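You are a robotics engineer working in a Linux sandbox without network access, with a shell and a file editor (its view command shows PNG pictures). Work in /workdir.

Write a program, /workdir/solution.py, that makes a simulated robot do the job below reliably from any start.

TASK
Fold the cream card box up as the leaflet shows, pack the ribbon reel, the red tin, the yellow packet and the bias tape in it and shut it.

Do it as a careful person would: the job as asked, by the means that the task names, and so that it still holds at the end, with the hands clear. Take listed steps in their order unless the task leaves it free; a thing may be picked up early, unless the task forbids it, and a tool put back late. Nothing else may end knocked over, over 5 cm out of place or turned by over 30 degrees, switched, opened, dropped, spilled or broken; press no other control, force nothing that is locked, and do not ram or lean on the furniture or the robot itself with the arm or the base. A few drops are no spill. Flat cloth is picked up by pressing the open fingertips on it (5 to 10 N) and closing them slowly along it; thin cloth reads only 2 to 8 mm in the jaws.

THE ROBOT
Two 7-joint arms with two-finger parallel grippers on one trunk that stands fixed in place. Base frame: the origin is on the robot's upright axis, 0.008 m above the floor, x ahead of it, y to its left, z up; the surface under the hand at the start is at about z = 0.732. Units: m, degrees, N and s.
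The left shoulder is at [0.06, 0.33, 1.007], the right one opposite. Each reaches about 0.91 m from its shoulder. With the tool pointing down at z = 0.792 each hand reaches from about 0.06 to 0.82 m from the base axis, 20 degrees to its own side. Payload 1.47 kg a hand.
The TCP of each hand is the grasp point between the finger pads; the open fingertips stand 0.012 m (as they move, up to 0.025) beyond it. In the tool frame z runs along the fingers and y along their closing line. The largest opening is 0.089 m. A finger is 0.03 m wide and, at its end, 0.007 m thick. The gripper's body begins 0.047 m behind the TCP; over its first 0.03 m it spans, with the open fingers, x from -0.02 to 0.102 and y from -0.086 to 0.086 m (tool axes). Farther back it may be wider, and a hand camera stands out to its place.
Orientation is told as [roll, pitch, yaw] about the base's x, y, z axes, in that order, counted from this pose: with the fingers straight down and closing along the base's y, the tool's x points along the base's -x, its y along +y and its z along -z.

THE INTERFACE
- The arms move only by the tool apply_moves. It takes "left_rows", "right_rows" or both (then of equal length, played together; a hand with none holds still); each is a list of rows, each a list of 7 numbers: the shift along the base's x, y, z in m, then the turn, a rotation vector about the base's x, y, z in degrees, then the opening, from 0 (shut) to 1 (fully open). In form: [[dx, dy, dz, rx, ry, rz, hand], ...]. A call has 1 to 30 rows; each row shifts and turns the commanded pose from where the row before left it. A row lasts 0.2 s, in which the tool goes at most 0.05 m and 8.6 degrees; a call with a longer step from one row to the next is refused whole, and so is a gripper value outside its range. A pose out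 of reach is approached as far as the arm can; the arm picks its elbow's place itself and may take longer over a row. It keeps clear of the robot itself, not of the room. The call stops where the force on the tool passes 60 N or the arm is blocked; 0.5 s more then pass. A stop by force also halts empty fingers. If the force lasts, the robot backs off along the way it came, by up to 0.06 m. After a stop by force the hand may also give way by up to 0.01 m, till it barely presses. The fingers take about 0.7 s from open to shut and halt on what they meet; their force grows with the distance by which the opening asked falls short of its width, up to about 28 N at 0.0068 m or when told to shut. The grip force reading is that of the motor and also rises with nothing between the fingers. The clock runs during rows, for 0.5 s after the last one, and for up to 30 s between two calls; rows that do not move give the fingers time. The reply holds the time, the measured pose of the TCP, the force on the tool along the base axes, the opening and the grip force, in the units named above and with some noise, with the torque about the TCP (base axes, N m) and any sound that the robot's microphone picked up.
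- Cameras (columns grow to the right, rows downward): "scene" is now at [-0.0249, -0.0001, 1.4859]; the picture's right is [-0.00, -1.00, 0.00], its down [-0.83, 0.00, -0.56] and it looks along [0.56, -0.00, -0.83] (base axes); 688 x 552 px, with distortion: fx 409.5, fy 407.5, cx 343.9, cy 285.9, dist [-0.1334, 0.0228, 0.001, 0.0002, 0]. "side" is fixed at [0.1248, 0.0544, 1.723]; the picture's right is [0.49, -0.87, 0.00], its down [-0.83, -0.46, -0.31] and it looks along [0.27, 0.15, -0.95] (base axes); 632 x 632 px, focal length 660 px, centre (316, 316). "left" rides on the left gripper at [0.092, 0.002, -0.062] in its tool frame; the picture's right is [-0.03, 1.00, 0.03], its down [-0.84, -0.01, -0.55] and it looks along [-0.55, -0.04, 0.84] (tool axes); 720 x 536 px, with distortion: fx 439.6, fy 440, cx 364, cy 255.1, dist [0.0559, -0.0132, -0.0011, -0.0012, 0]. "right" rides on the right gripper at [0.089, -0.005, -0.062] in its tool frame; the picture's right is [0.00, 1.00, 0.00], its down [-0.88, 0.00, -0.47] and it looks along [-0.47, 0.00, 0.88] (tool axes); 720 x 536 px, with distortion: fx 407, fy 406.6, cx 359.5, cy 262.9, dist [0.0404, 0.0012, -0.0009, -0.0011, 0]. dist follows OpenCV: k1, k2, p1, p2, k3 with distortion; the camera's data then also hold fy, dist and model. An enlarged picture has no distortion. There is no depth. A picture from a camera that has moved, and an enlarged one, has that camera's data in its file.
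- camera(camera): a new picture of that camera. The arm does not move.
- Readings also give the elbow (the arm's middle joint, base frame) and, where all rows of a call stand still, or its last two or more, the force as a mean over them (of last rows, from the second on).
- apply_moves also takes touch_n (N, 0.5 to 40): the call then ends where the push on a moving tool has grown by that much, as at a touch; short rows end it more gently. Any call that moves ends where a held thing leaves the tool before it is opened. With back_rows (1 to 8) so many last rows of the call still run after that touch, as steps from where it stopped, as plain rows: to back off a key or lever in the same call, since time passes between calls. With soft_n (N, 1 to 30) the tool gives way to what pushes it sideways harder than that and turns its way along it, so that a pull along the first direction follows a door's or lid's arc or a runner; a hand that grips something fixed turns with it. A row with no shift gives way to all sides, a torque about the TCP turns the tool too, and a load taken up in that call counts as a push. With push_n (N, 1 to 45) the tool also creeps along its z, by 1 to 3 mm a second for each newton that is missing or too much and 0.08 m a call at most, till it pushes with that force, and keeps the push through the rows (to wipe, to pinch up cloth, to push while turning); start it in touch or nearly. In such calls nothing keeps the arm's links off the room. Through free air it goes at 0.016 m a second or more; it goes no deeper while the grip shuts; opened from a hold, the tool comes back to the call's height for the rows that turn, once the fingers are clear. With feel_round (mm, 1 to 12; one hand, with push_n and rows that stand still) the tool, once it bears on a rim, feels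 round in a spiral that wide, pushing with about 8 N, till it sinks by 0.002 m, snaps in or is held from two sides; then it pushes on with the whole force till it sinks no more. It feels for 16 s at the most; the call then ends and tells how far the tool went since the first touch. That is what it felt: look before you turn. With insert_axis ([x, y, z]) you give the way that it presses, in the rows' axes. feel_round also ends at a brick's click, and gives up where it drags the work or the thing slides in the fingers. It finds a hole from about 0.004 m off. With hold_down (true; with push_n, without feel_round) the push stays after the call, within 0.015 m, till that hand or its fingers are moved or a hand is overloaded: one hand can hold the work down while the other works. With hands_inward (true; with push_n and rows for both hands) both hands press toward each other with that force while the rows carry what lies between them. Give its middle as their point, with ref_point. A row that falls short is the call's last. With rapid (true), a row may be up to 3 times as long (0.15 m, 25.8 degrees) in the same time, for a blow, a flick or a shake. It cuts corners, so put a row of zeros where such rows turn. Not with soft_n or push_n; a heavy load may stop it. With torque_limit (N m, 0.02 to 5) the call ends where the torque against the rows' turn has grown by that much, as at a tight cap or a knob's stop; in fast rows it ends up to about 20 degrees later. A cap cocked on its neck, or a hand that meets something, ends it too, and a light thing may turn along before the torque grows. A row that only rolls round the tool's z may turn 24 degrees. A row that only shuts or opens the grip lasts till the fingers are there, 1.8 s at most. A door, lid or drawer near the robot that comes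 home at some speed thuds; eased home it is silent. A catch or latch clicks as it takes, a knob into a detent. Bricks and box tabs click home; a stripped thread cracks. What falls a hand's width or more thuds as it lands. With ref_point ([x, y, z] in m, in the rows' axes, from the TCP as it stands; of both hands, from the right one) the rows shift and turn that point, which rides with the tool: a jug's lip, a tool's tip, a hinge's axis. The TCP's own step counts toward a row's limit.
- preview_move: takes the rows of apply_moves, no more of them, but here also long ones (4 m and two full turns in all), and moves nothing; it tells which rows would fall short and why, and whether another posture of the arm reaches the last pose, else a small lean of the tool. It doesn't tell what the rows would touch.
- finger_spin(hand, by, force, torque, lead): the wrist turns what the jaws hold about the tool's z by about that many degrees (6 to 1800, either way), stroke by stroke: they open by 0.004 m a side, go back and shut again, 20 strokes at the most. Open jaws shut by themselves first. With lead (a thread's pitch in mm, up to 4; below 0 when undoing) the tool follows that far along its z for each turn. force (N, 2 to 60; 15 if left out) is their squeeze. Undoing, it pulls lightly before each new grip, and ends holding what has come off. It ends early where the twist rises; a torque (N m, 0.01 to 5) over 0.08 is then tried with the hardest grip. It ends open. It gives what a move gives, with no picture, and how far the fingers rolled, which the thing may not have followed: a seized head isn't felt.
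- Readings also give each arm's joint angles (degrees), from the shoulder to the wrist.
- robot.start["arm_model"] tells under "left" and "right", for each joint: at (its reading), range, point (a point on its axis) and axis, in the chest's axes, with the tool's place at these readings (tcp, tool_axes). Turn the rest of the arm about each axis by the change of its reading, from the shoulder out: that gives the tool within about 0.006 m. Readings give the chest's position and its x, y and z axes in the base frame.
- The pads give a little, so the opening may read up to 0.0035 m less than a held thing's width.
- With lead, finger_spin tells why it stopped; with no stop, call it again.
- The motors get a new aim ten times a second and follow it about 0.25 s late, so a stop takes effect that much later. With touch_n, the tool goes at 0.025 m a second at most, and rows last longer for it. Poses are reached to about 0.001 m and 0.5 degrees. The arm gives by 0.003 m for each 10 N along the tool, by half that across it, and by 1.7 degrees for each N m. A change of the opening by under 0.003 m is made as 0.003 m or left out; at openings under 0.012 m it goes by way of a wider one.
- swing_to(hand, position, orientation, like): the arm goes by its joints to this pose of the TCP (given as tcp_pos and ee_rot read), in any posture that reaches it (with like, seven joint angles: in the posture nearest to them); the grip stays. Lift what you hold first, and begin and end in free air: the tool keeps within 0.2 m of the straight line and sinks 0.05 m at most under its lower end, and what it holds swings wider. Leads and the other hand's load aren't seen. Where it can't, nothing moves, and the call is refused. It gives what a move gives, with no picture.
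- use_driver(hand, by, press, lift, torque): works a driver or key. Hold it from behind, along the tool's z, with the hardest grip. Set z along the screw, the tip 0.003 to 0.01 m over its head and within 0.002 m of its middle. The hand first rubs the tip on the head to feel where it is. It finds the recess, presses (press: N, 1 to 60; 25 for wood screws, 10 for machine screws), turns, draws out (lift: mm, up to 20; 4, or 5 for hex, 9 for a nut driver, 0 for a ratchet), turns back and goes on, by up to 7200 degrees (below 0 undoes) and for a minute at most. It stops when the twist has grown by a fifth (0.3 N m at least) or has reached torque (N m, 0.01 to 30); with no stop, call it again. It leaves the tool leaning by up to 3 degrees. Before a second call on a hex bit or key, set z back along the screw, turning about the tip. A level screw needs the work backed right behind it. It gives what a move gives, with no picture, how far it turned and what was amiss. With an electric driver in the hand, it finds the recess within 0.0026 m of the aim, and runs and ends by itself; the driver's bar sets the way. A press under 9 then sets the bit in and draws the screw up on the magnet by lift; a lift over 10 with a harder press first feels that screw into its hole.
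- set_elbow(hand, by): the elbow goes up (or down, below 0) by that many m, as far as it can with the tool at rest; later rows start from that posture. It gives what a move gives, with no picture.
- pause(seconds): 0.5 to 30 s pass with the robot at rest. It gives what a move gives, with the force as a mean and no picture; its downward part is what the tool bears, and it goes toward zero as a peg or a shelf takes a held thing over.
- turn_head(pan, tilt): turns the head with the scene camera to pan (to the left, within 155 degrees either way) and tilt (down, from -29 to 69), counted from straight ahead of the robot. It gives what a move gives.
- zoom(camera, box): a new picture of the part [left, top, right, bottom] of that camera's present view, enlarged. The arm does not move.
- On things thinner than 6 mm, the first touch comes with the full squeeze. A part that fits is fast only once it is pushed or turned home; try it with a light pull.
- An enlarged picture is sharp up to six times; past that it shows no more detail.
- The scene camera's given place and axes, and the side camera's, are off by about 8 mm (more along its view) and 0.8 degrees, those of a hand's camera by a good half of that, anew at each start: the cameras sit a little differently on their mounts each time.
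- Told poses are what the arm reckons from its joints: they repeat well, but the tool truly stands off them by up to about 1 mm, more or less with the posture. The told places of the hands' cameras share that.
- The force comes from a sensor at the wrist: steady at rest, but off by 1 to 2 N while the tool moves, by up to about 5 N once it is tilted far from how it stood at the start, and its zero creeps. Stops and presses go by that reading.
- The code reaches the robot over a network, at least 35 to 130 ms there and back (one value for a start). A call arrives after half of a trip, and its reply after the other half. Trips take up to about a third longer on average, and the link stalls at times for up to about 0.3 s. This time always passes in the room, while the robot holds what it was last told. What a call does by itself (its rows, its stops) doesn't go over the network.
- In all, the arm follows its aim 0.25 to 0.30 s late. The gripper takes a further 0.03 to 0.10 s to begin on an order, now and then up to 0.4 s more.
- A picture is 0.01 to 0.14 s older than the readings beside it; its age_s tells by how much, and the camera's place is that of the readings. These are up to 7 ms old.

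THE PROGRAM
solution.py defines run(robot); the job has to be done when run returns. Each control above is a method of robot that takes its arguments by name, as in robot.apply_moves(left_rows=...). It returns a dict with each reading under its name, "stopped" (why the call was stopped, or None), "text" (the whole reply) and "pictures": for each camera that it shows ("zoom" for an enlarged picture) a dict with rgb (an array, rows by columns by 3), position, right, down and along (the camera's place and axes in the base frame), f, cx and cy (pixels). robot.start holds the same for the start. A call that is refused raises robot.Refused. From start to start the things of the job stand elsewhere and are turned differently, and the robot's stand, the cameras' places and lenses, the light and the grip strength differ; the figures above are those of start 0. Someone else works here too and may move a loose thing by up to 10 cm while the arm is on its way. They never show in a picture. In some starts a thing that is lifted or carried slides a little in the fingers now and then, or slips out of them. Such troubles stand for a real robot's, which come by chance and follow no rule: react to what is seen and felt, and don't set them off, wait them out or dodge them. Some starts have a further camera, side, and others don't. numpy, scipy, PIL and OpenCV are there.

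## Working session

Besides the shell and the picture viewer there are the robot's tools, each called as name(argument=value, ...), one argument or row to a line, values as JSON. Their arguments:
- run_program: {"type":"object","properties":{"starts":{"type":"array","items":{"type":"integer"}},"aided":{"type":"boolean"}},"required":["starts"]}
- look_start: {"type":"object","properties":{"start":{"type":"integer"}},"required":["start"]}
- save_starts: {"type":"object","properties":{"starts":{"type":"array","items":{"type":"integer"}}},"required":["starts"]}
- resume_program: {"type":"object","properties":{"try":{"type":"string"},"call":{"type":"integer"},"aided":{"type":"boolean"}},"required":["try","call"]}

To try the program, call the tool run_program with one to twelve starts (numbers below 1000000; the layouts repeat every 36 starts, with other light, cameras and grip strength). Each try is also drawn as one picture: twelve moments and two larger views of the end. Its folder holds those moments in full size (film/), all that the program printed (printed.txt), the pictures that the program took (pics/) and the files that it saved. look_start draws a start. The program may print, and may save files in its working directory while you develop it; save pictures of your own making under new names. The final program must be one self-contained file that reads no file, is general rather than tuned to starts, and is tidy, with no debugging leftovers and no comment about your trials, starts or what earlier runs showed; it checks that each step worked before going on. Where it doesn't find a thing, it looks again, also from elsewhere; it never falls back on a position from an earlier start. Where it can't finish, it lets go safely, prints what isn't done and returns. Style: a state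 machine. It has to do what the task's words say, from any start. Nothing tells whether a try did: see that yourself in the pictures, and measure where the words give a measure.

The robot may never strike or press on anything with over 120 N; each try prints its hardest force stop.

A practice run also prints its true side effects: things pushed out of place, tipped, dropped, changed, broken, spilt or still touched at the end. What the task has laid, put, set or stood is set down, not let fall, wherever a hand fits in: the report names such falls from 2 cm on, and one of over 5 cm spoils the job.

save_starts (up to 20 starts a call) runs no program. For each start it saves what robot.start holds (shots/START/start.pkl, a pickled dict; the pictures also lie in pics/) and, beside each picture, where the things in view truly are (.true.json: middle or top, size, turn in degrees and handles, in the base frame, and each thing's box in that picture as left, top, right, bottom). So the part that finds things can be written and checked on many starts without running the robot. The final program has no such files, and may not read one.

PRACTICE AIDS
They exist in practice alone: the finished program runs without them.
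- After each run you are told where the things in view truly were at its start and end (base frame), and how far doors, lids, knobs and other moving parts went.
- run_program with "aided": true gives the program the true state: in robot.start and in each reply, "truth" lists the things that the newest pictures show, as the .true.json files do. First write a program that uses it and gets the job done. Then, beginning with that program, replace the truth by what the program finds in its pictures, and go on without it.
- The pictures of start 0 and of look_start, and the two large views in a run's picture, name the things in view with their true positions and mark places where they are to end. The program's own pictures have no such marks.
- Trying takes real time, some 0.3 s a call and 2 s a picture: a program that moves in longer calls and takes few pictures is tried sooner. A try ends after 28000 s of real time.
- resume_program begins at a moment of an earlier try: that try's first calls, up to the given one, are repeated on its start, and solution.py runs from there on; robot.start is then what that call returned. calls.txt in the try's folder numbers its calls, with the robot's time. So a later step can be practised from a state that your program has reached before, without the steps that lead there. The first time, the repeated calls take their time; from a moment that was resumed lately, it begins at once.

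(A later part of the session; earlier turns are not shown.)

```bash
cd /workdir && sed -n 1,330p src/f_job.py
```

```text
# ---------------------------------------------------------------- the job

WALL_TOP = 57
EAR_SPLAY = -13
SET_TIME = 8
CREASE_TORQUE = 210
SLOTS = {REEL: (28, 40), TAPE: (-39, 33), TIN: (-33, -37), PACKET: (37, -31)}


class State(Enum):
    SURVEY = "finding the blank and the items"
    PLACE_BLANK = "laying the blank within reach"
    SIDES = "folding up the sides"
    BACK_EARS = "folding in the back ears"
    FRONT_EARS = "folding in the front ears"
    FRONT_WALL = "folding up the front wall"
    INNER_WALL = "rolling the inner wall into its slots"
    PLACE_TRAY = "bringing the lid within reach"
    WINGS = "folding up the lid's wings"
    FLAP = "folding up the lid's flap"
    PACK = "packing the items"
    SHUT = "shutting the lid"
    DONE = "done"


class Job:
    """The state machine: each state's method does a step, checks it and names the next state."""

    def __init__(self, robot):
        self.arms = Arms(robot)
        self.bench = Bench(self.arms)
        self.seats = {}
        self.effort = 1.0

    @property
    def box(self):
        return self.bench.box

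    def run(self, state=State.SURVEY):
        setbacks, upset = Counter(), False
        while state is not State.DONE:
            try:
                if upset:
                    self.recover(state)
                self.effort = 1 + 0.15 * min(setbacks[state], 2)
                state, upset = getattr(self, state.name.lower())(), False
            except Setback as setback:
                print(f"Setback in {state.value}: {setback}.")
                setbacks[state] += 1
                upset = True
                if setbacks[state] > (8 if state is State.PACK else 4):
                    return self.give_up(state)
        print("The box is folded, packed and shut.")

    def recover(self, state):
        self.let_go()
        if state is State.SURVEY:
            self.bench.turn_head()
        else:
            self.bench.find_again()

    def give_up(self, state):
        with contextlib.suppress(Setback):
            self.let_go()
        states = list(State)
        print("Not done:", ", ".join(left.value for left in states[states.index(state):-1]) + ".")

    def let_go(self):
        """Set down what is held, take the load off the box and draw the hands up and apart."""
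        if self.arms.carrying:
            self.set_down(self.arms.aim[RIGHT].position[2] - self.box.z)
        for hand in HANDS:
            self.unload(hand)
        for hand in HANDS:
            above = self.arms.aim[hand].no_lower_than(self.box.z + 260)
            self.arms.move(hand, [above.shifted(20 * heading(self.box.yaw + FACING[hand]))], pace=20)
            self.arms.resync(hand)

    # ------------------------------------------------------------ shared moves

    def travel(self, hand, goal):
        self.arms.travel(hand, goal, self.box.z + CLEAR_HEIGHT)

    def against(self, hand, pose, force):
        return self.arms.against(hand, pose, self.box.vector(force))

    def force(self, hand):
        return self.arms.force(hand) @ turn(UP, self.box.yaw)

    def hold(self, hand, v, lean, load, height=CARD):
        """Pin the box down with shut fingers on its middle line, leaning away from the other hand."""
        tip = Tip(self.box, FACING[hand], SHUT, lean * heading(FACING[hand]))
        seat = tip.at((0, v, height + 13 * sin(lean)))
        self.travel(hand, seat.shifted(5 * UP))
        self.seats[hand] = seat
        self.arms.move(hand, [self.against(hand, seat, (0, 0, load / 2))], pace=5, settle=2)
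        self.brace(hand, (0, 0, load))

    def brace(self, hand, force):
        """Press on the seat, ready for the sideways push of the other hand."""
        if abs(self.arms.pose(hand).position[2] - self.seats[hand].position[2]) > 4:
            raise Setback("the holding hand is not on the box")
        self.arms.bear(hand, self.box.vector(force))

    def unload(self, hand):
        if hand in self.seats:
            self.arms.move(hand, [self.seats.pop(hand)], pace=5, settle=2)

    def pin(self, hand, v, lean, watch):
        """Hold the box with one hand while the other watches that it is where it should be."""
        self.bench.locate(OTHER[hand], watch)
        aimed_at = self.box.point((0, v, 0))
        self.hold(hand, v, lean, 36)
        self.bench.locate(OTHER[hand], watch)
        if span(self.box.point((0, v, 0)) - aimed_at) > 8:
            raise Setback("the box moved before it was held")

    def withdraw(self, hand, v):
        self.unload(hand)
        self.travel(hand, Tip(self.box, FACING[hand]).at((0, v, CLEAR_HEIGHT)))

    # ------------------------------------------------------------ folding

    def pry(self, hand, pad, hinge, outward, length, angle):
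        """Push a pad on a flat panel's edge, toward its crease, and swing it up by friction.

        The crease then keeps the edge high enough for a finger to get under it.
        Where the pad slips off, it pushes harder.
        """
        def at(radius, height, push=0, support=0):
            return self.against(hand, pad.at(hinge + radius * outward + height * UP),
                                push * outward + support * UP)

        def swung(a):
            bend = min(a / 15, 1) * CREASE_TORQUE / length
            return at((length - 1) * cos(a), base + (length - 1) * sin(a),
                      extra + squeeze * cos(a) + bend * sin(a), squeeze * sin(a) - bend * cos(a))

        self.travel(hand, at(length + 6, 5))
        for squeeze, load in ((14, 36), (17, 41), (20, 45)):
            self.brace(OTHER[hand], load * UP - 0.45 * squeeze * outward)
            extra, approach = 0, [at(length + 6, 0, 0, 4), at(length + 2, 0, 1, 4)]
            for path in (approach, []):
                self.arms.move(hand, path + [at(length - 1, 0, squeeze + extra, 3)], pace=3, settle=2)
                extra += np.clip(squeeze - self.force(hand) @ outward, -5, 5)
            base = pad.where(self.arms.pose(hand))[2]
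            self.arms.move(hand, [swung(a) for a in range(0, angle + 1, 4)])
            lifted = self.force(hand) @ outward > 2
            self.arms.move(hand, [at((length + 3) * cos(0.8 * angle), (length + 3) * sin(0.8 * angle)),
                                  at(length + 6, length * sin(0.4 * angle))])
            if lifted:
                return
        raise Setback("the pad slips off the card's edge")

    def fold_up(self, name, along, length, overfold=None):
        """Stand a panel up with the left hand.  An overfold (angle, force) makes it stay upright."""
        panel = PANELS[name]
        outward = heading(panel.outward)
        facing = 0 if panel.outward == 90 else 90
        hinge = np.array([*panel.hinge, 0]) + along * heading(facing)
        pad = Tip(self.box, facing, OPEN, 3 * outward, OPEN / 2 * sin(facing - panel.outward))
        pitch = 15 * heading(facing) if overfold else UPRIGHT
        lever = length - 12

        def at(radius, height, pitched=0):
            return pad.at(hinge + radius * outward + height * UP, lean=pad.lean + pitched * pitch)

        def on_face(a, gap=0):
            return at(lever * cos(a) + 1.5 * sin(a), 1.5 + gap + lever * sin(a) - 1.5 * cos(a), 1)

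        if self.bench.folds.get(name, 0) < 15:
            self.pry(LEFT, pad, hinge, outward, length, 48)
        else:
            self.travel(LEFT, at(length + 6, 15))
        self.arms.move(LEFT, [at(length + 5, length * sin(18) - 12)]
                       + [at((length - 6) * cos(a), (length - 6) * sin(a) - 10) for a in (20, 30, 40)]
                       + [at(length * cos(a) - 3, length * sin(a) - 10.5, (a - 40) / 50)
                          for a in range(50, 91, 10)], settle=2)
        if self.force(LEFT) @ outward < 1.8:
            raise Setback("the panel did not come up")
        if overfold:
            top, press = overfold
            self.arms.move(LEFT, [self.against(LEFT, on_face(a), np.interp(a, (133, top), (5, press * self.effort))
                                               * (sin(a) * outward - cos(a) * UP))
                                  for a in (100, 110, 120, 128, *np.linspace(134, top, 4))], settle=2)
            self.arms.call("pause", seconds=SET_TIME)
            self.arms.move(LEFT, [on_face(a, 2) for a in range(top, 59, -10)])
        else:
            self.arms.move(LEFT, [at(length, 35)])

    def fold_ear(self, hand, su, sv):
        """Sweep an ear round its corner and pinch it against its side, so that it stays in.

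        That makes the side sag, so the outer finger stands it upright again.
        """
        tip = Tip(self.box, FACING[hand])

        def at(inward, beyond, opening, height=22):
            return tip.at((su * (86.5 - inward), sv * (78.2 + beyond), height), opening=opening)

        self.travel(hand, at(-52, 55, SHUT, 9))
        self.arms.move(hand, [at(44 * sin(a) - 14, 44 * cos(a) + 16, SHUT, 9 + 8 * sin(a))
                              for a in range(0, 79, 13)], pace=10, settle=2)
        self.arms.move(hand, [at(20, 25, 20), at(10, 25, 40)] + [at(0, 25, 60)] * 3 + [at(0, -30, 60)],
                       pace=10, settle=2)
        self.arms.move(hand, [at(0, -30, opening) for opening in (45, 30, 20, 12)], settle=2)
        self.arms.move(hand, [at(0, -30, opening) for opening in (30, 45, 60, 80, 80)]
                       + [at(36, -30, 80, 40), at(40, -30, 80, 40)], pace=8, settle=2)
        self.arms.move(hand, [at(34, -30, 80, 42), at(34, -30, 80, 100)], pace=20)

    def survey(self):
        self.bench.survey()
        return State.PLACE_BLANK

    def place_blank(self):
        place = self.make_room(TRAY_STAGE, LID_STAGE)
        if place != self.box:
            self.withdraw(RIGHT, -200)
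            self.bench.locate(LEFT, 130)
            self.carry_blank(place)
            self.bench.locate(LEFT, 130)
            self.check_place(place)
        return State.SIDES

    def sides(self):
        self.withdraw(RIGHT, -200)
        self.pin(RIGHT, -30, 25, watch=130)
        for su in (FAR, NEAR):
            if self.bench.folds.get(("side", su), 0) < 80:
                self.fold_up(("side", su), 38, 53.2, overfold=(146, 17))
                self.bench.folds.update({("ear", su, sv): EAR_SPLAY for sv in (BACK, FRONT)})
                self.bench.check_fold(("side", su), 80, LEFT, 130)
        return State.BACK_EARS

    def back_ears(self):
        if RIGHT not in self.seats:
            self.pin(RIGHT, -30, 25, watch=130)
        self.fold_ears(LEFT, BACK)
        self.withdraw(RIGHT, -200)
        return State.FRONT_EARS

    def front_ears(self):
        self.hold_for_front()
        self.fold_ears(RIGHT, FRONT)
        return State.FRONT_WALL

    def fold_ears(self, hand, sv):
        for su in (FAR, NEAR):
            if self.bench.folds.get(("ear", su, sv), 0) < 80:
                self.fold_ear(hand, su, sv)
                self.bench.check_fold(("ear", su, sv), 80, hand, 130 * sv)

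    def hold_for_front(self):
        if LEFT not in self.seats:
            self.pin(LEFT, 45, 20, watch=-130)

    def front_wall(self):
        """Raise the front wall; it is too long to pry, so its last panel is pried first."""
        self.hold_for_front()
        outward = heading(-90)
        pad = Tip(self.box, 0, OPEN, 3 * outward, OPEN / 2)

        def at(radius, angle, drop):
            return pad.at((0, -81.5 - radius * cos(angle), radius * sin(angle) - drop))

        if "inner" not in self.bench.folds:
            self.pry(RIGHT, pad, 138 * outward, outward, 54.2, 56)
            self.bench.folds["inner"] = 20
        else:
            self.travel(RIGHT, at(116, 0, -2))
        self.arms.move(RIGHT, [at(116, 0, -2)] * 2 + [at(103, a, 12) for a in range(10, 81, 5)], settle=2)
        loaded = self.force(RIGHT)
        self.arms.move(RIGHT, [at(116, a, 0) for a in (60, 45, 30)], settle=2)
        if np.linalg.norm(loaded - self.force(RIGHT)) < 1:
            raise Setback("the front wall did not come up")
        self.bench.folds.update(front=25, rim=3)
        return State.INNER_WALL

    def inner_wall(self):
        """Push the wall upright, roll its inner part over the ears and press till the tabs click.

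        The open hand is canted: its low finger does the rolling and keeps the
        wall in, while its high finger comes down on the rim.
        """
        self.hold_for_front()
        low_finger = Tip(self.box, -99, OPEN, 32 * heading(171), 48)

        def at(v, height, push=0, press=0):
            return self.against(RIGHT, low_finger.at((-8, v, height)), (0, push, press))

        def rolling(edge, rim, inner, lever):
            """The fingertip's back or front edge on the inner wall, with the creases at these angles."""
            slope, force = rim + inner, CREASE_TORQUE / (lever + 5)
            return at(-81.5 + 6.7 * sin(rim) + lever * sin(slope) - 1.5 * cos(slope) - 15 * edge,
                      56.6 + 6.7 * cos(rim) + lever * cos(slope) + 1.5 * sin(slope),
                      -force * cos(slope - 15), force * sin(slope - 15))

        def rising(radius, angles):
            return [at(-98 - radius * cos(a), 3 + radius * sin(a)) for a in angles]

        clicks = self.arms.clicks
        if self.bench.folds["inner"] < 45:
            path = rising(97, range(40, 71, 10)) + [at(-98, 84)] + [rolling(BACK, a, 48, 16) for a in (15, 25, 35)]
        else:
            path = rising(45, range(15, 91, 15)) + [at(-98, 57), at(-93, 63)]
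        self.travel(RIGHT, path[0].shifted(self.box.vector((0, -35, -5))))
        self.arms.move(RIGHT, path, pace=10)
        self.bench.folds.update(front=48, rim=30, inner=70)
        self.arms.move(RIGHT, [rolling(BACK, 42, 48, 16), rolling(FRONT, 44, 48, 14)]
                       + [rolling(FRONT, *step) for step in np.linspace((46, 54, 38), (52, 114, 42), 7)], pace=4)
        self.brace(LEFT, (0, -7, 38))
        for push in (9, 11, 14):
            self.arms.move(RIGHT, [at(-60, 13, push)], pace=2, settle=5)
            self.arms.move(RIGHT, [at(-60, 10, push - 1, 10), at(-60, 8, push - 3, 32), at(-60, 7, push - 6, 43)],
                           pace=2, settle=10)
            if self.arms.clicks - clicks >= 2:
                break
        self.arms.move(RIGHT, [at(-59, 9), at(-55, 20), at(-50, 70)], pace=5)
        if self.arms.clicks - clicks < 2:
            raise Setback("the tabs did not click into their slots")
        self.bench.folds.update(front=90, rim=90, inner=90)
        self.withdraw(LEFT, 200)
        return State.PLACE_TRAY

    def place_tray(self):
        place = self.make_room(LID_STAGE)
        if place != self.box:
            self.bench.locate(RIGHT, -130)
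```

```bash
cd /workdir && sed -n 331,800p src/f_job.py; cat build.sh; cat dev/trace.py; cat lastn.sh lg.sh lg2.sh
```

```text
            self.draw_tray(place)
            self.bench.locate(RIGHT, -130)
            self.check_place(place)
        return State.WINGS

    def wings(self):
        self.pin(RIGHT, 168, 25, watch=310)
        for su in (FAR, NEAR):
            if self.bench.folds.get(("wing", su), 0) < 85:
                self.fold_up(("wing", su), 238, 45, overfold=(151, 5))
                self.bench.check_fold(("wing", su), 85, LEFT, 310)
        self.unload(RIGHT)
        return State.FLAP

    def flap(self):
        """The flap is left springy, so that it will bear on the front wall and keep the lid shut."""
        self.pin(RIGHT, 146, 25, watch=310)
        self.fold_up("flap", 0, 45)
        self.bench.folds["flap"] = 45
        self.withdraw(LEFT, 310)
        self.withdraw(RIGHT, -100)
        return State.PACK

    # ------------------------------------------------------------ moving the box

    def make_room(self, *stages):
        """Choose the box's place for the first stage, and park the items that are in its way."""
        bench, moves, start = self.bench, [], self.box
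        for stage in stages:
            place = choose_place(stage, start, bench.room, bench.items.values())
            moves.append((stage, start, place))
            start = place
        clear = np.min([clearance(*move, WORKSPACE.xy) for move in moves], axis=0)
        for name in SLOTS:
            item = bench.items[name]
            if clearance(*moves[0], item.centre) < item.length / 2 + 8:
                self.arms.stand_aside(LEFT)
                self.park(name, clear)
        return moves[0][2]

    def way_to(self, place):
        steps = max(span(np.subtract(place, self.box)) / 8, abs(place.yaw - self.box.yaw) / 2, 1)
        return [self.box.toward(place, share) for share in np.linspace(0, 1, int(steps) + 2)[1:]]

    def check_place(self, place):
        if span(np.subtract(place, self.box)) > 15 or abs(place.yaw - self.box.yaw) > 5:
            raise Setback("the box did not follow the hand")

    def carry_blank(self, place):
        """Clamp the flat blank lightly between a pad of each hand, edge to edge, and slide it."""
        edges = {LEFT: np.array([-123, 138.1, 0]), RIGHT: np.array([-83, -192.2, 0])}
        outward = {hand: heading(FACING[hand]) for hand in HANDS}
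        pads = {hand: Tip(self.box, 0, OPEN, 3 * outward[hand], -OPEN / 2 * outward[hand][1]) for hand in HANDS}

        def play(steps, **options):
            self.arms.move_both({hand: [
                self.arms.against(hand, pads[hand].at(edges[hand] + gap * outward[hand] + height * UP, frame=box),
                                  box.vector(push * outward[hand] + support * UP))
                for box, gap, height, push, support in steps] for hand in HANDS}, **options)

        for hand in HANDS:
            self.travel(hand, pads[hand].at(edges[hand] + 5 * outward[hand] + 6 * UP))
        play([(self.box, 5, 0, 0, 3), (self.box, 2, 0, 1, 3), (self.box, -0.5, 0, 6, 2)], pace=3, settle=3)
        for _ in range(2):
            edges = {hand: pads[hand].where(self.arms.pose(hand)) for hand in HANDS}
            play([(self.box, 0, 1.2, 5.5, 0)], settle=3)
        way = self.way_to(place)
        for first in range(0, len(way), 6):
            if min(self.force(hand) @ outward[hand] for hand in HANDS) < 1.5:
                raise Setback("the blank is not between the pads")
            play([(box, 0, 0.5, 5.5, 0) for box in way[first:first + 6]], settle=2)
            self.bench.box = way[first:first + 6][-1]
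        play([(place, 0, 0.5, 0, 0), (place, 4, 0.5, 0, 0), (place, 5, 12, 0, 0)], pace=4)

    def draw_tray(self, place):
        """Take the tray by its front wall and slide it."""
        tip, grip = Tip(self.box, 0, 6), (0, -78, 35)
        self.travel(RIGHT, tip.at(grip, opening=40))
        self.arms.move(RIGHT, [tip.at(grip)], settle=4)
        if self.arms.pose(RIGHT).opening < 6.5:
            self.arms.move(RIGHT, [tip.at(grip, opening=40)], settle=2)
            raise Setback("the front wall is not in the fingers")
        self.arms.move(RIGHT, [tip.at(grip, frame=box) for box in self.way_to(place)], settle=1)
        self.bench.box = place
        self.arms.move(RIGHT, [tip.at(grip, frame=place, opening=40)], settle=2)

    # ------------------------------------------------------------ moving the items

    def plan_grasp(self, name):
        bench = self.bench
        return choose_grasp(bench.items[name], bench.others(name), bench.room, bench.from_walls)

    def pick(self, name):
        """Look at an item from close by, till it is seen to stay put, and take it."""
        bench = self.bench
        view = bench.view_from(RIGHT, bench.items[name].centre + 120 * UP, self.plan_grasp(name).facing)
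        for _ in range(4):
            if name not in bench.measure_items(view):
                bench.spot_items(bench.overview(), [name])
            item, grasp = bench.items[name], self.plan_grasp(name)
            tip = Tip(Frame(*item.centre, grasp.facing), 0, grasp.width, grasp.pitch * heading(0))
            low = tip.at((0, 0, 4 + 15 * abs(sin(grasp.pitch))))._replace(opening=grasp.opening)
            self.travel(RIGHT, low.shifted(60 * UP))
            view = bench.view(RIGHT)
            if name in bench.measure_items(view) and span(bench.items[name].centre - item.centre) < 4:
                break
        else:
            raise Setback(f"the {name} cannot be seen from close by")
        self.arms.move(RIGHT, [low.shifted(25 * UP)], pace=20)
        if self.arms.move(RIGHT, [low], pace=5, touch_n=7):
            raise Setback(f"the fingers met something beside the {name}")
        # The packet would crush in a hard grip, and the jaws make small steps only from wider open.
        for opening in grasp.width - np.arange(4, 12, 1.5):
            self.arms.move(RIGHT, [low._replace(opening=opening + slack) for slack in (4, 4, 4, 0)], settle=3)
            if self.arms.grip(RIGHT) > 3.5:
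                self.arms.carrying = True
                return tip, tip.where(low)
        self.arms.move(RIGHT, [low], settle=2)
        raise Setback(f"the {name} is not in the fingers")

    def carry(self, name, goal):
        """Carry the held item low, but over the box's walls, to above a goal, and set it down."""
        start, path = self.arms.aim[RIGHT], []
        goal = goal._replace(opening=start.opening)
        for pose in [start] * 2 + self.arms.track(RIGHT, [goal], 20, 8):
            over_box = "front" in self.bench.folds and outside([(90, -85, 335)], self.box, pose.position) < 95
            path.append(pose.shifted(UP * (WALL_TOP + 12 if over_box else 32)))
        self.arms.move(RIGHT, path, pace=20, settle=1)
        if self.arms.grip(RIGHT) < 1:
            raise Setback(f"the {name} slipped out of the fingers")
        self.set_down(path[-1].position[2] - goal.position[2] + 4)

    def set_down(self, depth):
        """Lower the held item till it stands on something, and open just enough to leave it."""
        aim = self.arms.aim[RIGHT]
        self.arms.carrying = False
        if self.arms.grip(RIGHT) >= 1:
            self.arms.move(RIGHT, [aim.shifted(-depth * UP)], pace=5, touch_n=4)
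            loose = self.arms.aim[RIGHT]._replace(opening=self.arms.pose(RIGHT).opening + 9)
            self.arms.move(RIGHT, [loose], settle=3)
            self.arms.move(RIGHT, [loose.shifted(70 * UP)], pace=20)

    def park(self, name, clear):
        bench = self.bench
        tip, grip = self.pick(name)
        item = bench.items[name]
        spot = choose_parking(item, bench.others(name), bench.room, clear)
        spin = 0
        if name not in ROUND:
            spin = wrap(bearing(spot - SHOULDER[RIGHT]) - 90 - item.yaw, 180)
        self.carry(name, tip.at(grip, frame=Frame(*spot, tip.frame.yaw + spin)))
        bench.items[name] = item._replace(centre=spot, yaw=item.yaw + spin)

    def is_packed(self, name):
        """Whether an item lies in the box, clear of where the wings and the flap will go."""
        item = self.bench.items[name]
        lining, _ = along_outline(np.array([(80, -67, 0), (80, 76, 0), (-80, 76, 0), (-80, -67, 0)]))
        return self.bench.in_box(item) and item.distance(self.box.point(lining)).min() > 0

    def pack(self):
        """Move one item; the state comes again till a look into the box shows all four."""
        bench = self.bench
        seen = bench.measure_items(bench.locate(RIGHT, -60))
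        unsure = [name for name in SLOTS if self.is_packed(name) and name not in seen]
        if unsure:
            bench.spot_items(bench.overview(), unsure)
        name = next((name for name in SLOTS if not self.is_packed(name)), None)
        if name is None:
            return State.SHUT
        grasp = self.plan_grasp(name)
        if grasp.pitch or grasp.width > bench.items[name].width:
            self.park(name, clearance(LID_STAGE, self.box, self.box, WORKSPACE.xy))
        else:
            tip, grip = self.pick(name)
            slot = Frame(*self.box.point((*SLOTS[name], CARD)), self.box.yaw + FACING[RIGHT])
            self.carry(name, tip.at(grip, frame=slot))
            bench.items[name] = bench.items[name]._replace(centre=np.array(slot[:3]), yaw=slot.yaw)
        return State.PACK

    # ------------------------------------------------------------ shutting

    def shut(self):
        """The left hand swings the lid over and lowers it while the right tucks the flap in."""
        self.bench.locate(RIGHT, -130)
        self.hold(RIGHT, -67, 38, 22, height=WALL_TOP)
        self.swing_lid()
        self.tuck_flap()
        self.press_lid()
        if self.bench.measure_items(self.bench.view_over(RIGHT, -60)):
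            raise Setback("the lid sprang open")
        for hand in HANDS:
            self.arms.stand_aside(hand)
        return State.DONE

    def lid_finger(self, v, height, lean):
        """Pose for the outer face of the left hand's leading finger."""
        return Tip(self.box, 0, OPEN, lean * heading(90), 51).at((0, v, height))

    def on_lid(self, along, slope, lean=25, hinge=82):
        return self.lid_finger(hinge - along * cos(slope) + 1.5 * sin(slope),
                               54.3 + along * sin(slope) + 1.5 * cos(slope), lean)

    def swing_lid(self):
        """Push back wall and lid upright by the flap, then slide onto the lid and tip it forward."""
        def under_flap(wall, lid, flap, along):
            lid, flap = wall + lid, wall + lid + flap
            return self.lid_finger(
                81.6 + 52.9 * cos(wall) + 153.2 * cos(lid) + along * cos(flap) + 1.5 * sin(flap),
                1.5 + 52.9 * sin(wall) + 153.2 * sin(lid) + along * sin(flap) - 1.5 * cos(flap), 20)

        def on_arc(radius, slope, lean):
            return self.lid_finger(82 - radius * cos(slope), 54.4 + radius * sin(slope), lean)

        self.travel(LEFT, self.lid_finger(335, 14, 20))
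        self.arms.move(LEFT, [self.lid_finger(312, 14, 20)]
                       + [under_flap(a, min(a, 12), 52, 20) for a in (2, 5, 10, 15, 20, 25, 30)])
        self.arms.move(LEFT, [under_flap(a, 15, 60, 18) for a in range(35, 86, 5)], settle=3)
        self.bench.folds.update(back=49, lid=20)
        self.arms.move(LEFT, [on_arc(167, *step) for step in ((70, 29), (65, 38), (60, 47), (56, 55), (54, 61))],
                       settle=2)
        self.arms.move(LEFT, [on_arc(136, 54, 57)], pace=10, settle=1)
        self.arms.move(LEFT, [self.on_lid(*step) for step in
                              ((128, 47, 43), (114, 46, 37), (100, 45, 31), (84, 44), (84, 38))], settle=3)
        if np.linalg.norm(self.force(LEFT)) > 8:
            raise Setback("the lid is caught on a wall")

    def tuck_flap(self):
        """The left hand straddles the back corner, which frees the right to push the flap in."""
        holder = Tip(self.box, FACING[RIGHT], SHUT, 38 * heading(FACING[RIGHT]))

        def straddle(lean):
            return Tip(self.box, 0, OPEN, lean * heading(90), -OPEN / 2).at((0, 92, 44))

        def pusher(v, height, lean=0):
            return holder.at((0, v, height), lean=lean * heading(90))

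        self.unload(RIGHT)
        self.arms.move(RIGHT, [holder.at((0, -69, 72)), holder.at((0, -150, 72))])
        self.arms.move(LEFT, [self.on_lid(84, 32, hinge=85), self.on_lid(85, 26, hinge=88), straddle(25)],
                       pace=5, settle=3)
        self.arms.move(RIGHT, [pusher(-140, 78, 12)])
        self.arms.move(RIGHT, [pusher(-116, 76, 12), pusher(-98, 65, 8), pusher(-80, 63), pusher(-79, 58)],
                       pace=5, settle=2)
        self.bench.folds["lid"] = 43
        self.arms.move(LEFT, [straddle(13)], swivel=1, settle=2)
        self.arms.move(RIGHT, [pusher(-165, 70)])
        self.arms.move(LEFT, [straddle(16).shifted(self.box.vector((0, 8, 16))), self.lid_finger(120, 150, 20),
                              self.lid_finger(200, 250, 0)])

    def press_lid(self):
        tip = Tip(self.box, FACING[RIGHT])
        self.travel(RIGHT, tip.at((0, -50, 80)))
        self.arms.move(RIGHT, [tip.at((0, -50, WALL_TOP - 3))], pace=5, settle=10)
        if self.force(RIGHT)[2] > 10:
            raise Setback("the lid does not go down")


def run(robot):
    Job(robot).run()
#!/bin/bash
# build.sh [final] | build.sh [resume RUN CALL] [extra python]
cd /workdir; cat src/*.py > solution.py
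[ "$1" = final ] && exit
cat dev/trace.py >> solution.py
if [ "$1" = resume ]; then python3 -c "
import pickle; S=pickle.load(open('runs/$2/D.pkl','rb'))['states']; print('RESUME=',repr({**S[$3],'n':$3}))" >> solution.py; shift 3; fi
echo "$1" >> solution.py; python3 -c "import solution"


# ======== development tracing (not part of the final program)
import sys, pickle, traceback, time
np.set_printoptions(precision=1, suppress=True, linewidth=200)
_NAMES=dict(zip(['right side','left side','right front ear','left front ear','right back ear','left back ear','front wall','wall top','inner wall','back wall','lid','right lid wing','left lid wing','lid flap'],'Sr Sl EFr EFl EBr EBl F T I B L Wr Wl Fl'.split()))
_T={}; _prev={}; _V=[]; _job=[None]; _n=[0]
def _f(a,p=0): return ','.join('%.*f'%(p,x) for x in a)
_call=Arms.call
def _traced(self,control,**kw):
    r=_call(self,control,**kw); _n[0]+=1; job=_job[0]
    tr=r.get('truth') or []
    for t in tr if isinstance(tr,list) else tr['things']: _T[t['name']]=t
    st=[f for f in traceback.extract_stack()[:-1] if f.name not in('move','move_both','<listcomp>','play','view')]
    o='%d %s:%d %s'%(_n[0],st[-1].name,st[-1].lineno,'' if control=='apply_moves' else control)
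    for h in HANDS:
        if h+'_rows' in kw or control=='pause':
            p=self.pose(h); o+=' %s(%s) w%.1f F(%s)'%(h[0],_f(job.box.local(p.position+p.axes[:,2]*tip_length(p.opening)),1),p.opening,_f(job.force(h),1))
            if self.grip(h)>1 and 20<p.opening<85: o+=' g%.1f'%self.grip(h)
    for n,k in _NAMES.items():
        t=_T.get('cream card box '+n)
        if t and abs(t['now']-_prev.get(k,0))>1.5: o+=' %s=%.0f'%(k,t['now']); _prev[k]=t['now']
    t=_T.get('cream card box')
    if t:
        e=np.r_[job.box.local(1000*np.array(t['centre']))[:2],wrap(t['yaw']-job.box.yaw,180),t['tilt']]
        if abs(e-_prev.get('e',0)).max()>.9: o+=' box(%s)'%_f(e,1); _prev['e']=e
    for l in r['text'].split('\n'):
        if l.startswith(('stopped','heard')) or 'out of reach' in l: o+=' !touch' if 'as much as' in l else ' !!'+l[:140]
    print(o)
    for k,p in (r.get('pictures') or {}).items():
        _V.append(dict(n=_n[0],cam=kw['camera'],pic={**p,'rgb':cv2.imencode('.png',p['rgb'])[1]},truth=dict(_T),box=tuple(job.box),folds=dict(job.bench.folds),where=[f.name for f in st[-4:]]))
    return r
Arms.call=_traced
def _spy(name,fmt):
    g=globals()[name]
    def w(*a,**k):
        r=g(*a,**k); print('  #',name,fmt(r)); return r
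    globals()[name]=w
def _sb(r):
    t=_T.get('cream card box'); e=' err(%s)'%_f(np.r_[r.box.local(1000*np.array(t['centre']))[:2],wrap(t['yaw']-r.box.yaw,180)],1) if t else ''
    return '%s n%d share %.2f doubt %.1f%s'%(_f(r.box,1),len(r.match.points),r.match.share,r.doubt,e)
_spy('sight_box',_sb); _spy('calibrate',lambda r:_f([*r[0],r[1]],2)); _spy('choose_place',_f); _mf=measure_fold; _spy('measure_fold',lambda r:'%d (%.2f/%.2f)'%(r,getattr(measure_fold,'score',0),getattr(measure_fold,'med',0)))
_mi=Bench.measure_items
def _measure(self,view):
    seen=_mi(self,view); o=''
    for n in seen:
        it=self.items[n]; t=_T.get(n); o+=' %s(%s|%.0fx%.0f%s)'%(n.split()[1],_f(self.box.local(it.centre)[:2]),it.length,it.width,' e%.0f'%span(it.centre-1000*np.array(t['centre'])) if t else '')
    print('  # items',o); return seen
Bench.measure_items=_measure
for _s in list(State)[:-1]:
    def _mk(name):
        g=getattr(Job,name)
        def w(self): print('==',name,'call',_n[0],'t',self.arms.readings['time_s']); _save(self,name); return g(self)
        return w
    setattr(Job,_s.name.lower(),_mk(_s.name.lower()))
_S={}
def _save(job,name):
    b=job.bench
    _S[_n[0]]=dict(state=name,box=tuple(map(float,b.box)),folds=dict(b.folds),items={n:(i.centre.tolist(),*map(float,i[2:])) for n,i in b.items.items()},cams={k:(c.mount.tolist(),None if c.white is None else c.white.tolist(),None if c.white is None else float(c.table_blue)) for k,c in b.cameras.items()},
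        room=None if b.room is None else cv2.imencode('.png',(b.room>0).astype(np.uint8))[1].tobytes(),aim={h:[np.array(x).tolist() for x in p] for h,p in job.arms.aim.items()},seats={h:[np.array(x).tolist() for x in p] for h,p in job.seats.items()})
RESUME=None; STOP=None
def run(robot):
    sys.stdout=open('log.txt','w',buffering=1)
    job=_job[0]=Job(robot); state=State.SURVEY
    if RESUME:
        R=RESUME; b=job.bench; state=State[R['state'].upper()]; b.box=Frame(*R['box']); b.folds=R['folds']; _n[0]=R['n']
        b.items={n:Item(n,np.array(v[0]),*v[1:]) for n,v in R['items'].items()}
        for k,(m,w,t) in R['cams'].items():
            c=b.cameras[k]=Camera(1); c.mount=np.array(m); c.white=np.array(w,np.float32); c.table_blue=t
        b.room=WORKSPACE.distance(cv2.imdecode(np.frombuffer(R['room'],np.uint8),0)==0)
        P=lambda v:Pose(np.array(v[0]),v[1],np.array(v[2]),v[3])
        job.arms.aim={h:P(v) for h,v in R['aim'].items()}; job.seats={h:P(v) for h,v in R['seats'].items()}
    if STOP: setattr(Job,STOP,lambda self:State.DONE)
    try: job.run(state)
    except Exception: traceback.print_exc(file=sys.stdout)
    print('END',' '.join('%s=%.0f'%(k,_T['cream card box '+n]['now']) for n,k in _NAMES.items() if 'cream card box '+n in _T))
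    pickle.dump(dict(views=_V,states=_S),open('D.pkl','wb'))
def ONCE():
    def r(self,state): raise RuntimeError('no retry')
    Job.recover=r
#!/bin/bash
cd /workdir; date; N=$(ls runs | tail -1 | cut -d_ -f1); for D in runs/${N}_*; do echo == $D $(wc -l < $D/calls.txt) calls; grep -E "${1:-Setback|END|Error|limit at|blocked|Not done|The box is}" $D/log.txt | cut -c1-150 | uniq -c; done
#!/bin/bash
# lg.sh [run dir|-] [from regex] [lines]: condensed log
cd /workdir; D=runs/$1; [ -d "$D" -a -n "$1" ] || D=$(ls -d runs/* | tail -1); echo $D
sed -n "/${2:-.}/,\$p" $D/log.txt | grep -vE "^[0-9]+ (travel|view_from|stand_aside|rise|overview):[0-9]+ [^=!b]*$|^    |^  File" | cut -c1-170 | head -${3:-100}
#!/bin/bash
# lg2.sh: very condensed log of the last run
cd /workdir; ./lg.sh "${1:--}" "${2:-.}" ${3:-100} | sed -E 's/^([0-9]+) [a-z_]+:[0-9]+ +/\1 /; s/ w8[0-9]\.[0-9]| w9[0-9]\.[0-9]//; s/\.[0-9]([,)])/\1/g' | cut -c1-120
```

```bash
cd /workdir && cat dev/ed.py dev/ld.py dev/show.py dev/tloc2.py; ls runs | tail -30; df -h . | tail -1; nproc
```

```text
def ed(f,*pairs):
    import glob
    p=glob.glob(f'/workdir/src/{f}*.py')[0] if len(f)==1 else f; s=open(p).read()
    for a,b in zip(pairs[::2],pairs[1::2]):
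        assert s.count(a)==1,(s.count(a),a)
        s=s.replace(a,b)
    open(p,'w').write(s)
def between(f,a,b,new):
    import glob
    p=glob.glob(f'/workdir/src/{f}*.py')[0] if len(f)==1 else f; s=open(p).read()
    assert s.count(a)==1,(s.count(a),a); i=s.index(a); j=s.index(b,i+1)
    open(p,'w').write(s[:i]+new+s[j:])
import sys,pickle,cv2,numpy as np
sys.path.insert(0,'/workdir')
import glob
src=''.join(open(f).read() for f in sorted(glob.glob('/workdir/src/*.py')))
exec(compile(src,'src','exec'))
np.set_printoptions(precision=1,suppress=True,linewidth=200)
def load(run):
    D=pickle.load(open(f'/workdir/runs/{run}/D.pkl','rb'))
    S=D['states'][max(D['states'])]; cams={}
    for k,(m,w,t) in S['cams'].items():
        c=cams[k]=Camera(1); c.mount=np.array(m); c.white=None if w is None else np.array(w,np.float32); c.table_blue=t
    for v in D['views']:
        v['pic']['rgb']=cv2.imdecode(v['pic']['rgb'],1); v['view']=View(cams[v['cam']],v['pic']); v['box']=Frame(*v['box'])
    return D['views'],S
exec(open('/workdir/dev/ld.py').read())
from PIL import Image
# show.py run:n ...  (n = -1 for the last)
ims=[]
for a in sys.argv[1:]:
    run,n=a.split(':'); n=int(n); V,S=load(run); v=V[n] if n<0 else [v for v in V if v['n']>=n][0]; view=v['view']
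    rgb=v['pic']['rgb'].copy(); h,w=rgb.shape[:2]; px=np.dstack(np.meshgrid(np.arange(w),np.arange(h))).astype(float)
    card,table=view.card_and_table(px); seg=np.dstack([card*255,card*255,table*255]).astype(np.uint8)
    p,_=view.silhouette(v['box'],v['folds']); m=view.match(v['box'],v['folds'],6)
    for q in view.project(v['box'].point(p)): cv2.circle(rgb,tuple(map(int,q)),1,(255,0,0),-1)
    for q in m.found: cv2.circle(rgb,tuple(map(int,q)),2,(0,255,0),-1)
    print(a,v['n'],view.camera.white,view.camera.table_blue,m.share)
    ims.append(np.hstack([cv2.resize(i,(600,447),interpolation=cv2.INTER_AREA) for i in(rgb,seg)]))
Image.fromarray(np.vstack(ims)).save('/workdir/m.png')
exec(open('/workdir/dev/ld.py').read())
from multiprocessing import Pool
pat=sys.argv[1]; D=float(sys.argv[2])
def one(d):
    run=d.split('/')[-2]; V,S=load(run); out=[]; rng=np.random.default_rng(0)
    bad=[int(l.split()[3]) for l in open(d[:-5]+'log.txt') if l.startswith('==') and l.split()[1] in('inner_wall','shut','front_wall')]
    names=[l.split()[1] for l in open(d[:-5]+'log.txt') if l.startswith('==') and l.split()[1] in('inner_wall','shut','front_wall')]
    lim=min([b for i,b in enumerate(bad) if i and names[i-1]==names[i]]+[9999])
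    for v in V:
        if 'locate' not in v['where'] or v['n']>lim: continue
        t=v['truth']['cream card box']; f=dict(v['folds'])
        g=Frame(*(v['box']+np.r_[D*rng.uniform(.3,1)*heading(rng.uniform(0,360)),D*.15*rng.uniform(-1,1)]))
        r=sight_box(v['view'],g,f,110,21); e=np.r_[r.box.local(1000*np.array(t['centre']))[:2],wrap(t['yaw']-r.box.yaw,180)]
        k=(v['cam'],int(round(v['box'].local(v['view'].eye)[1]/50)*50),'flap' if 'flap' in f else 'tray' if 'front' in f else 'sides' if f else 'flat')
        out.append((k,run,v['n'],r.match.share,r.doubt,e))
    return out
R=sum(Pool(8).map(one,sorted(glob.glob(f'/workdir/runs/{pat}/D.pkl'))),[])
for k in sorted({r[0] for r in R}):
    Q=[r for r in R if r[0]==k]; E=np.array([r[5] for r in Q]); w=Q[abs(E).max(1).argmax()]
    print(k,len(Q),'share>%.2f doubt<%.1f'%(min(r[3] for r in Q),max(r[4] for r in Q)),'mean',E.mean(0),'max',abs(E).max(0),w[1][4:],w[2])
059_start33
060_start10
061_start3
062_start3
063_start10
063_start14
063_start15
063_start16
063_start27
063_start3
063_start33
063_start7
064_start10
064_start14
064_start15
064_start16
064_start27
064_start3
064_start33
064_start7
065_start10
066_start10
067_start0
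067_start1
067_start12
067_start15
067_start22
067_start3
067_start33
067_start7
/dev/vda        252G  3.8G   78G   5% /
2
```

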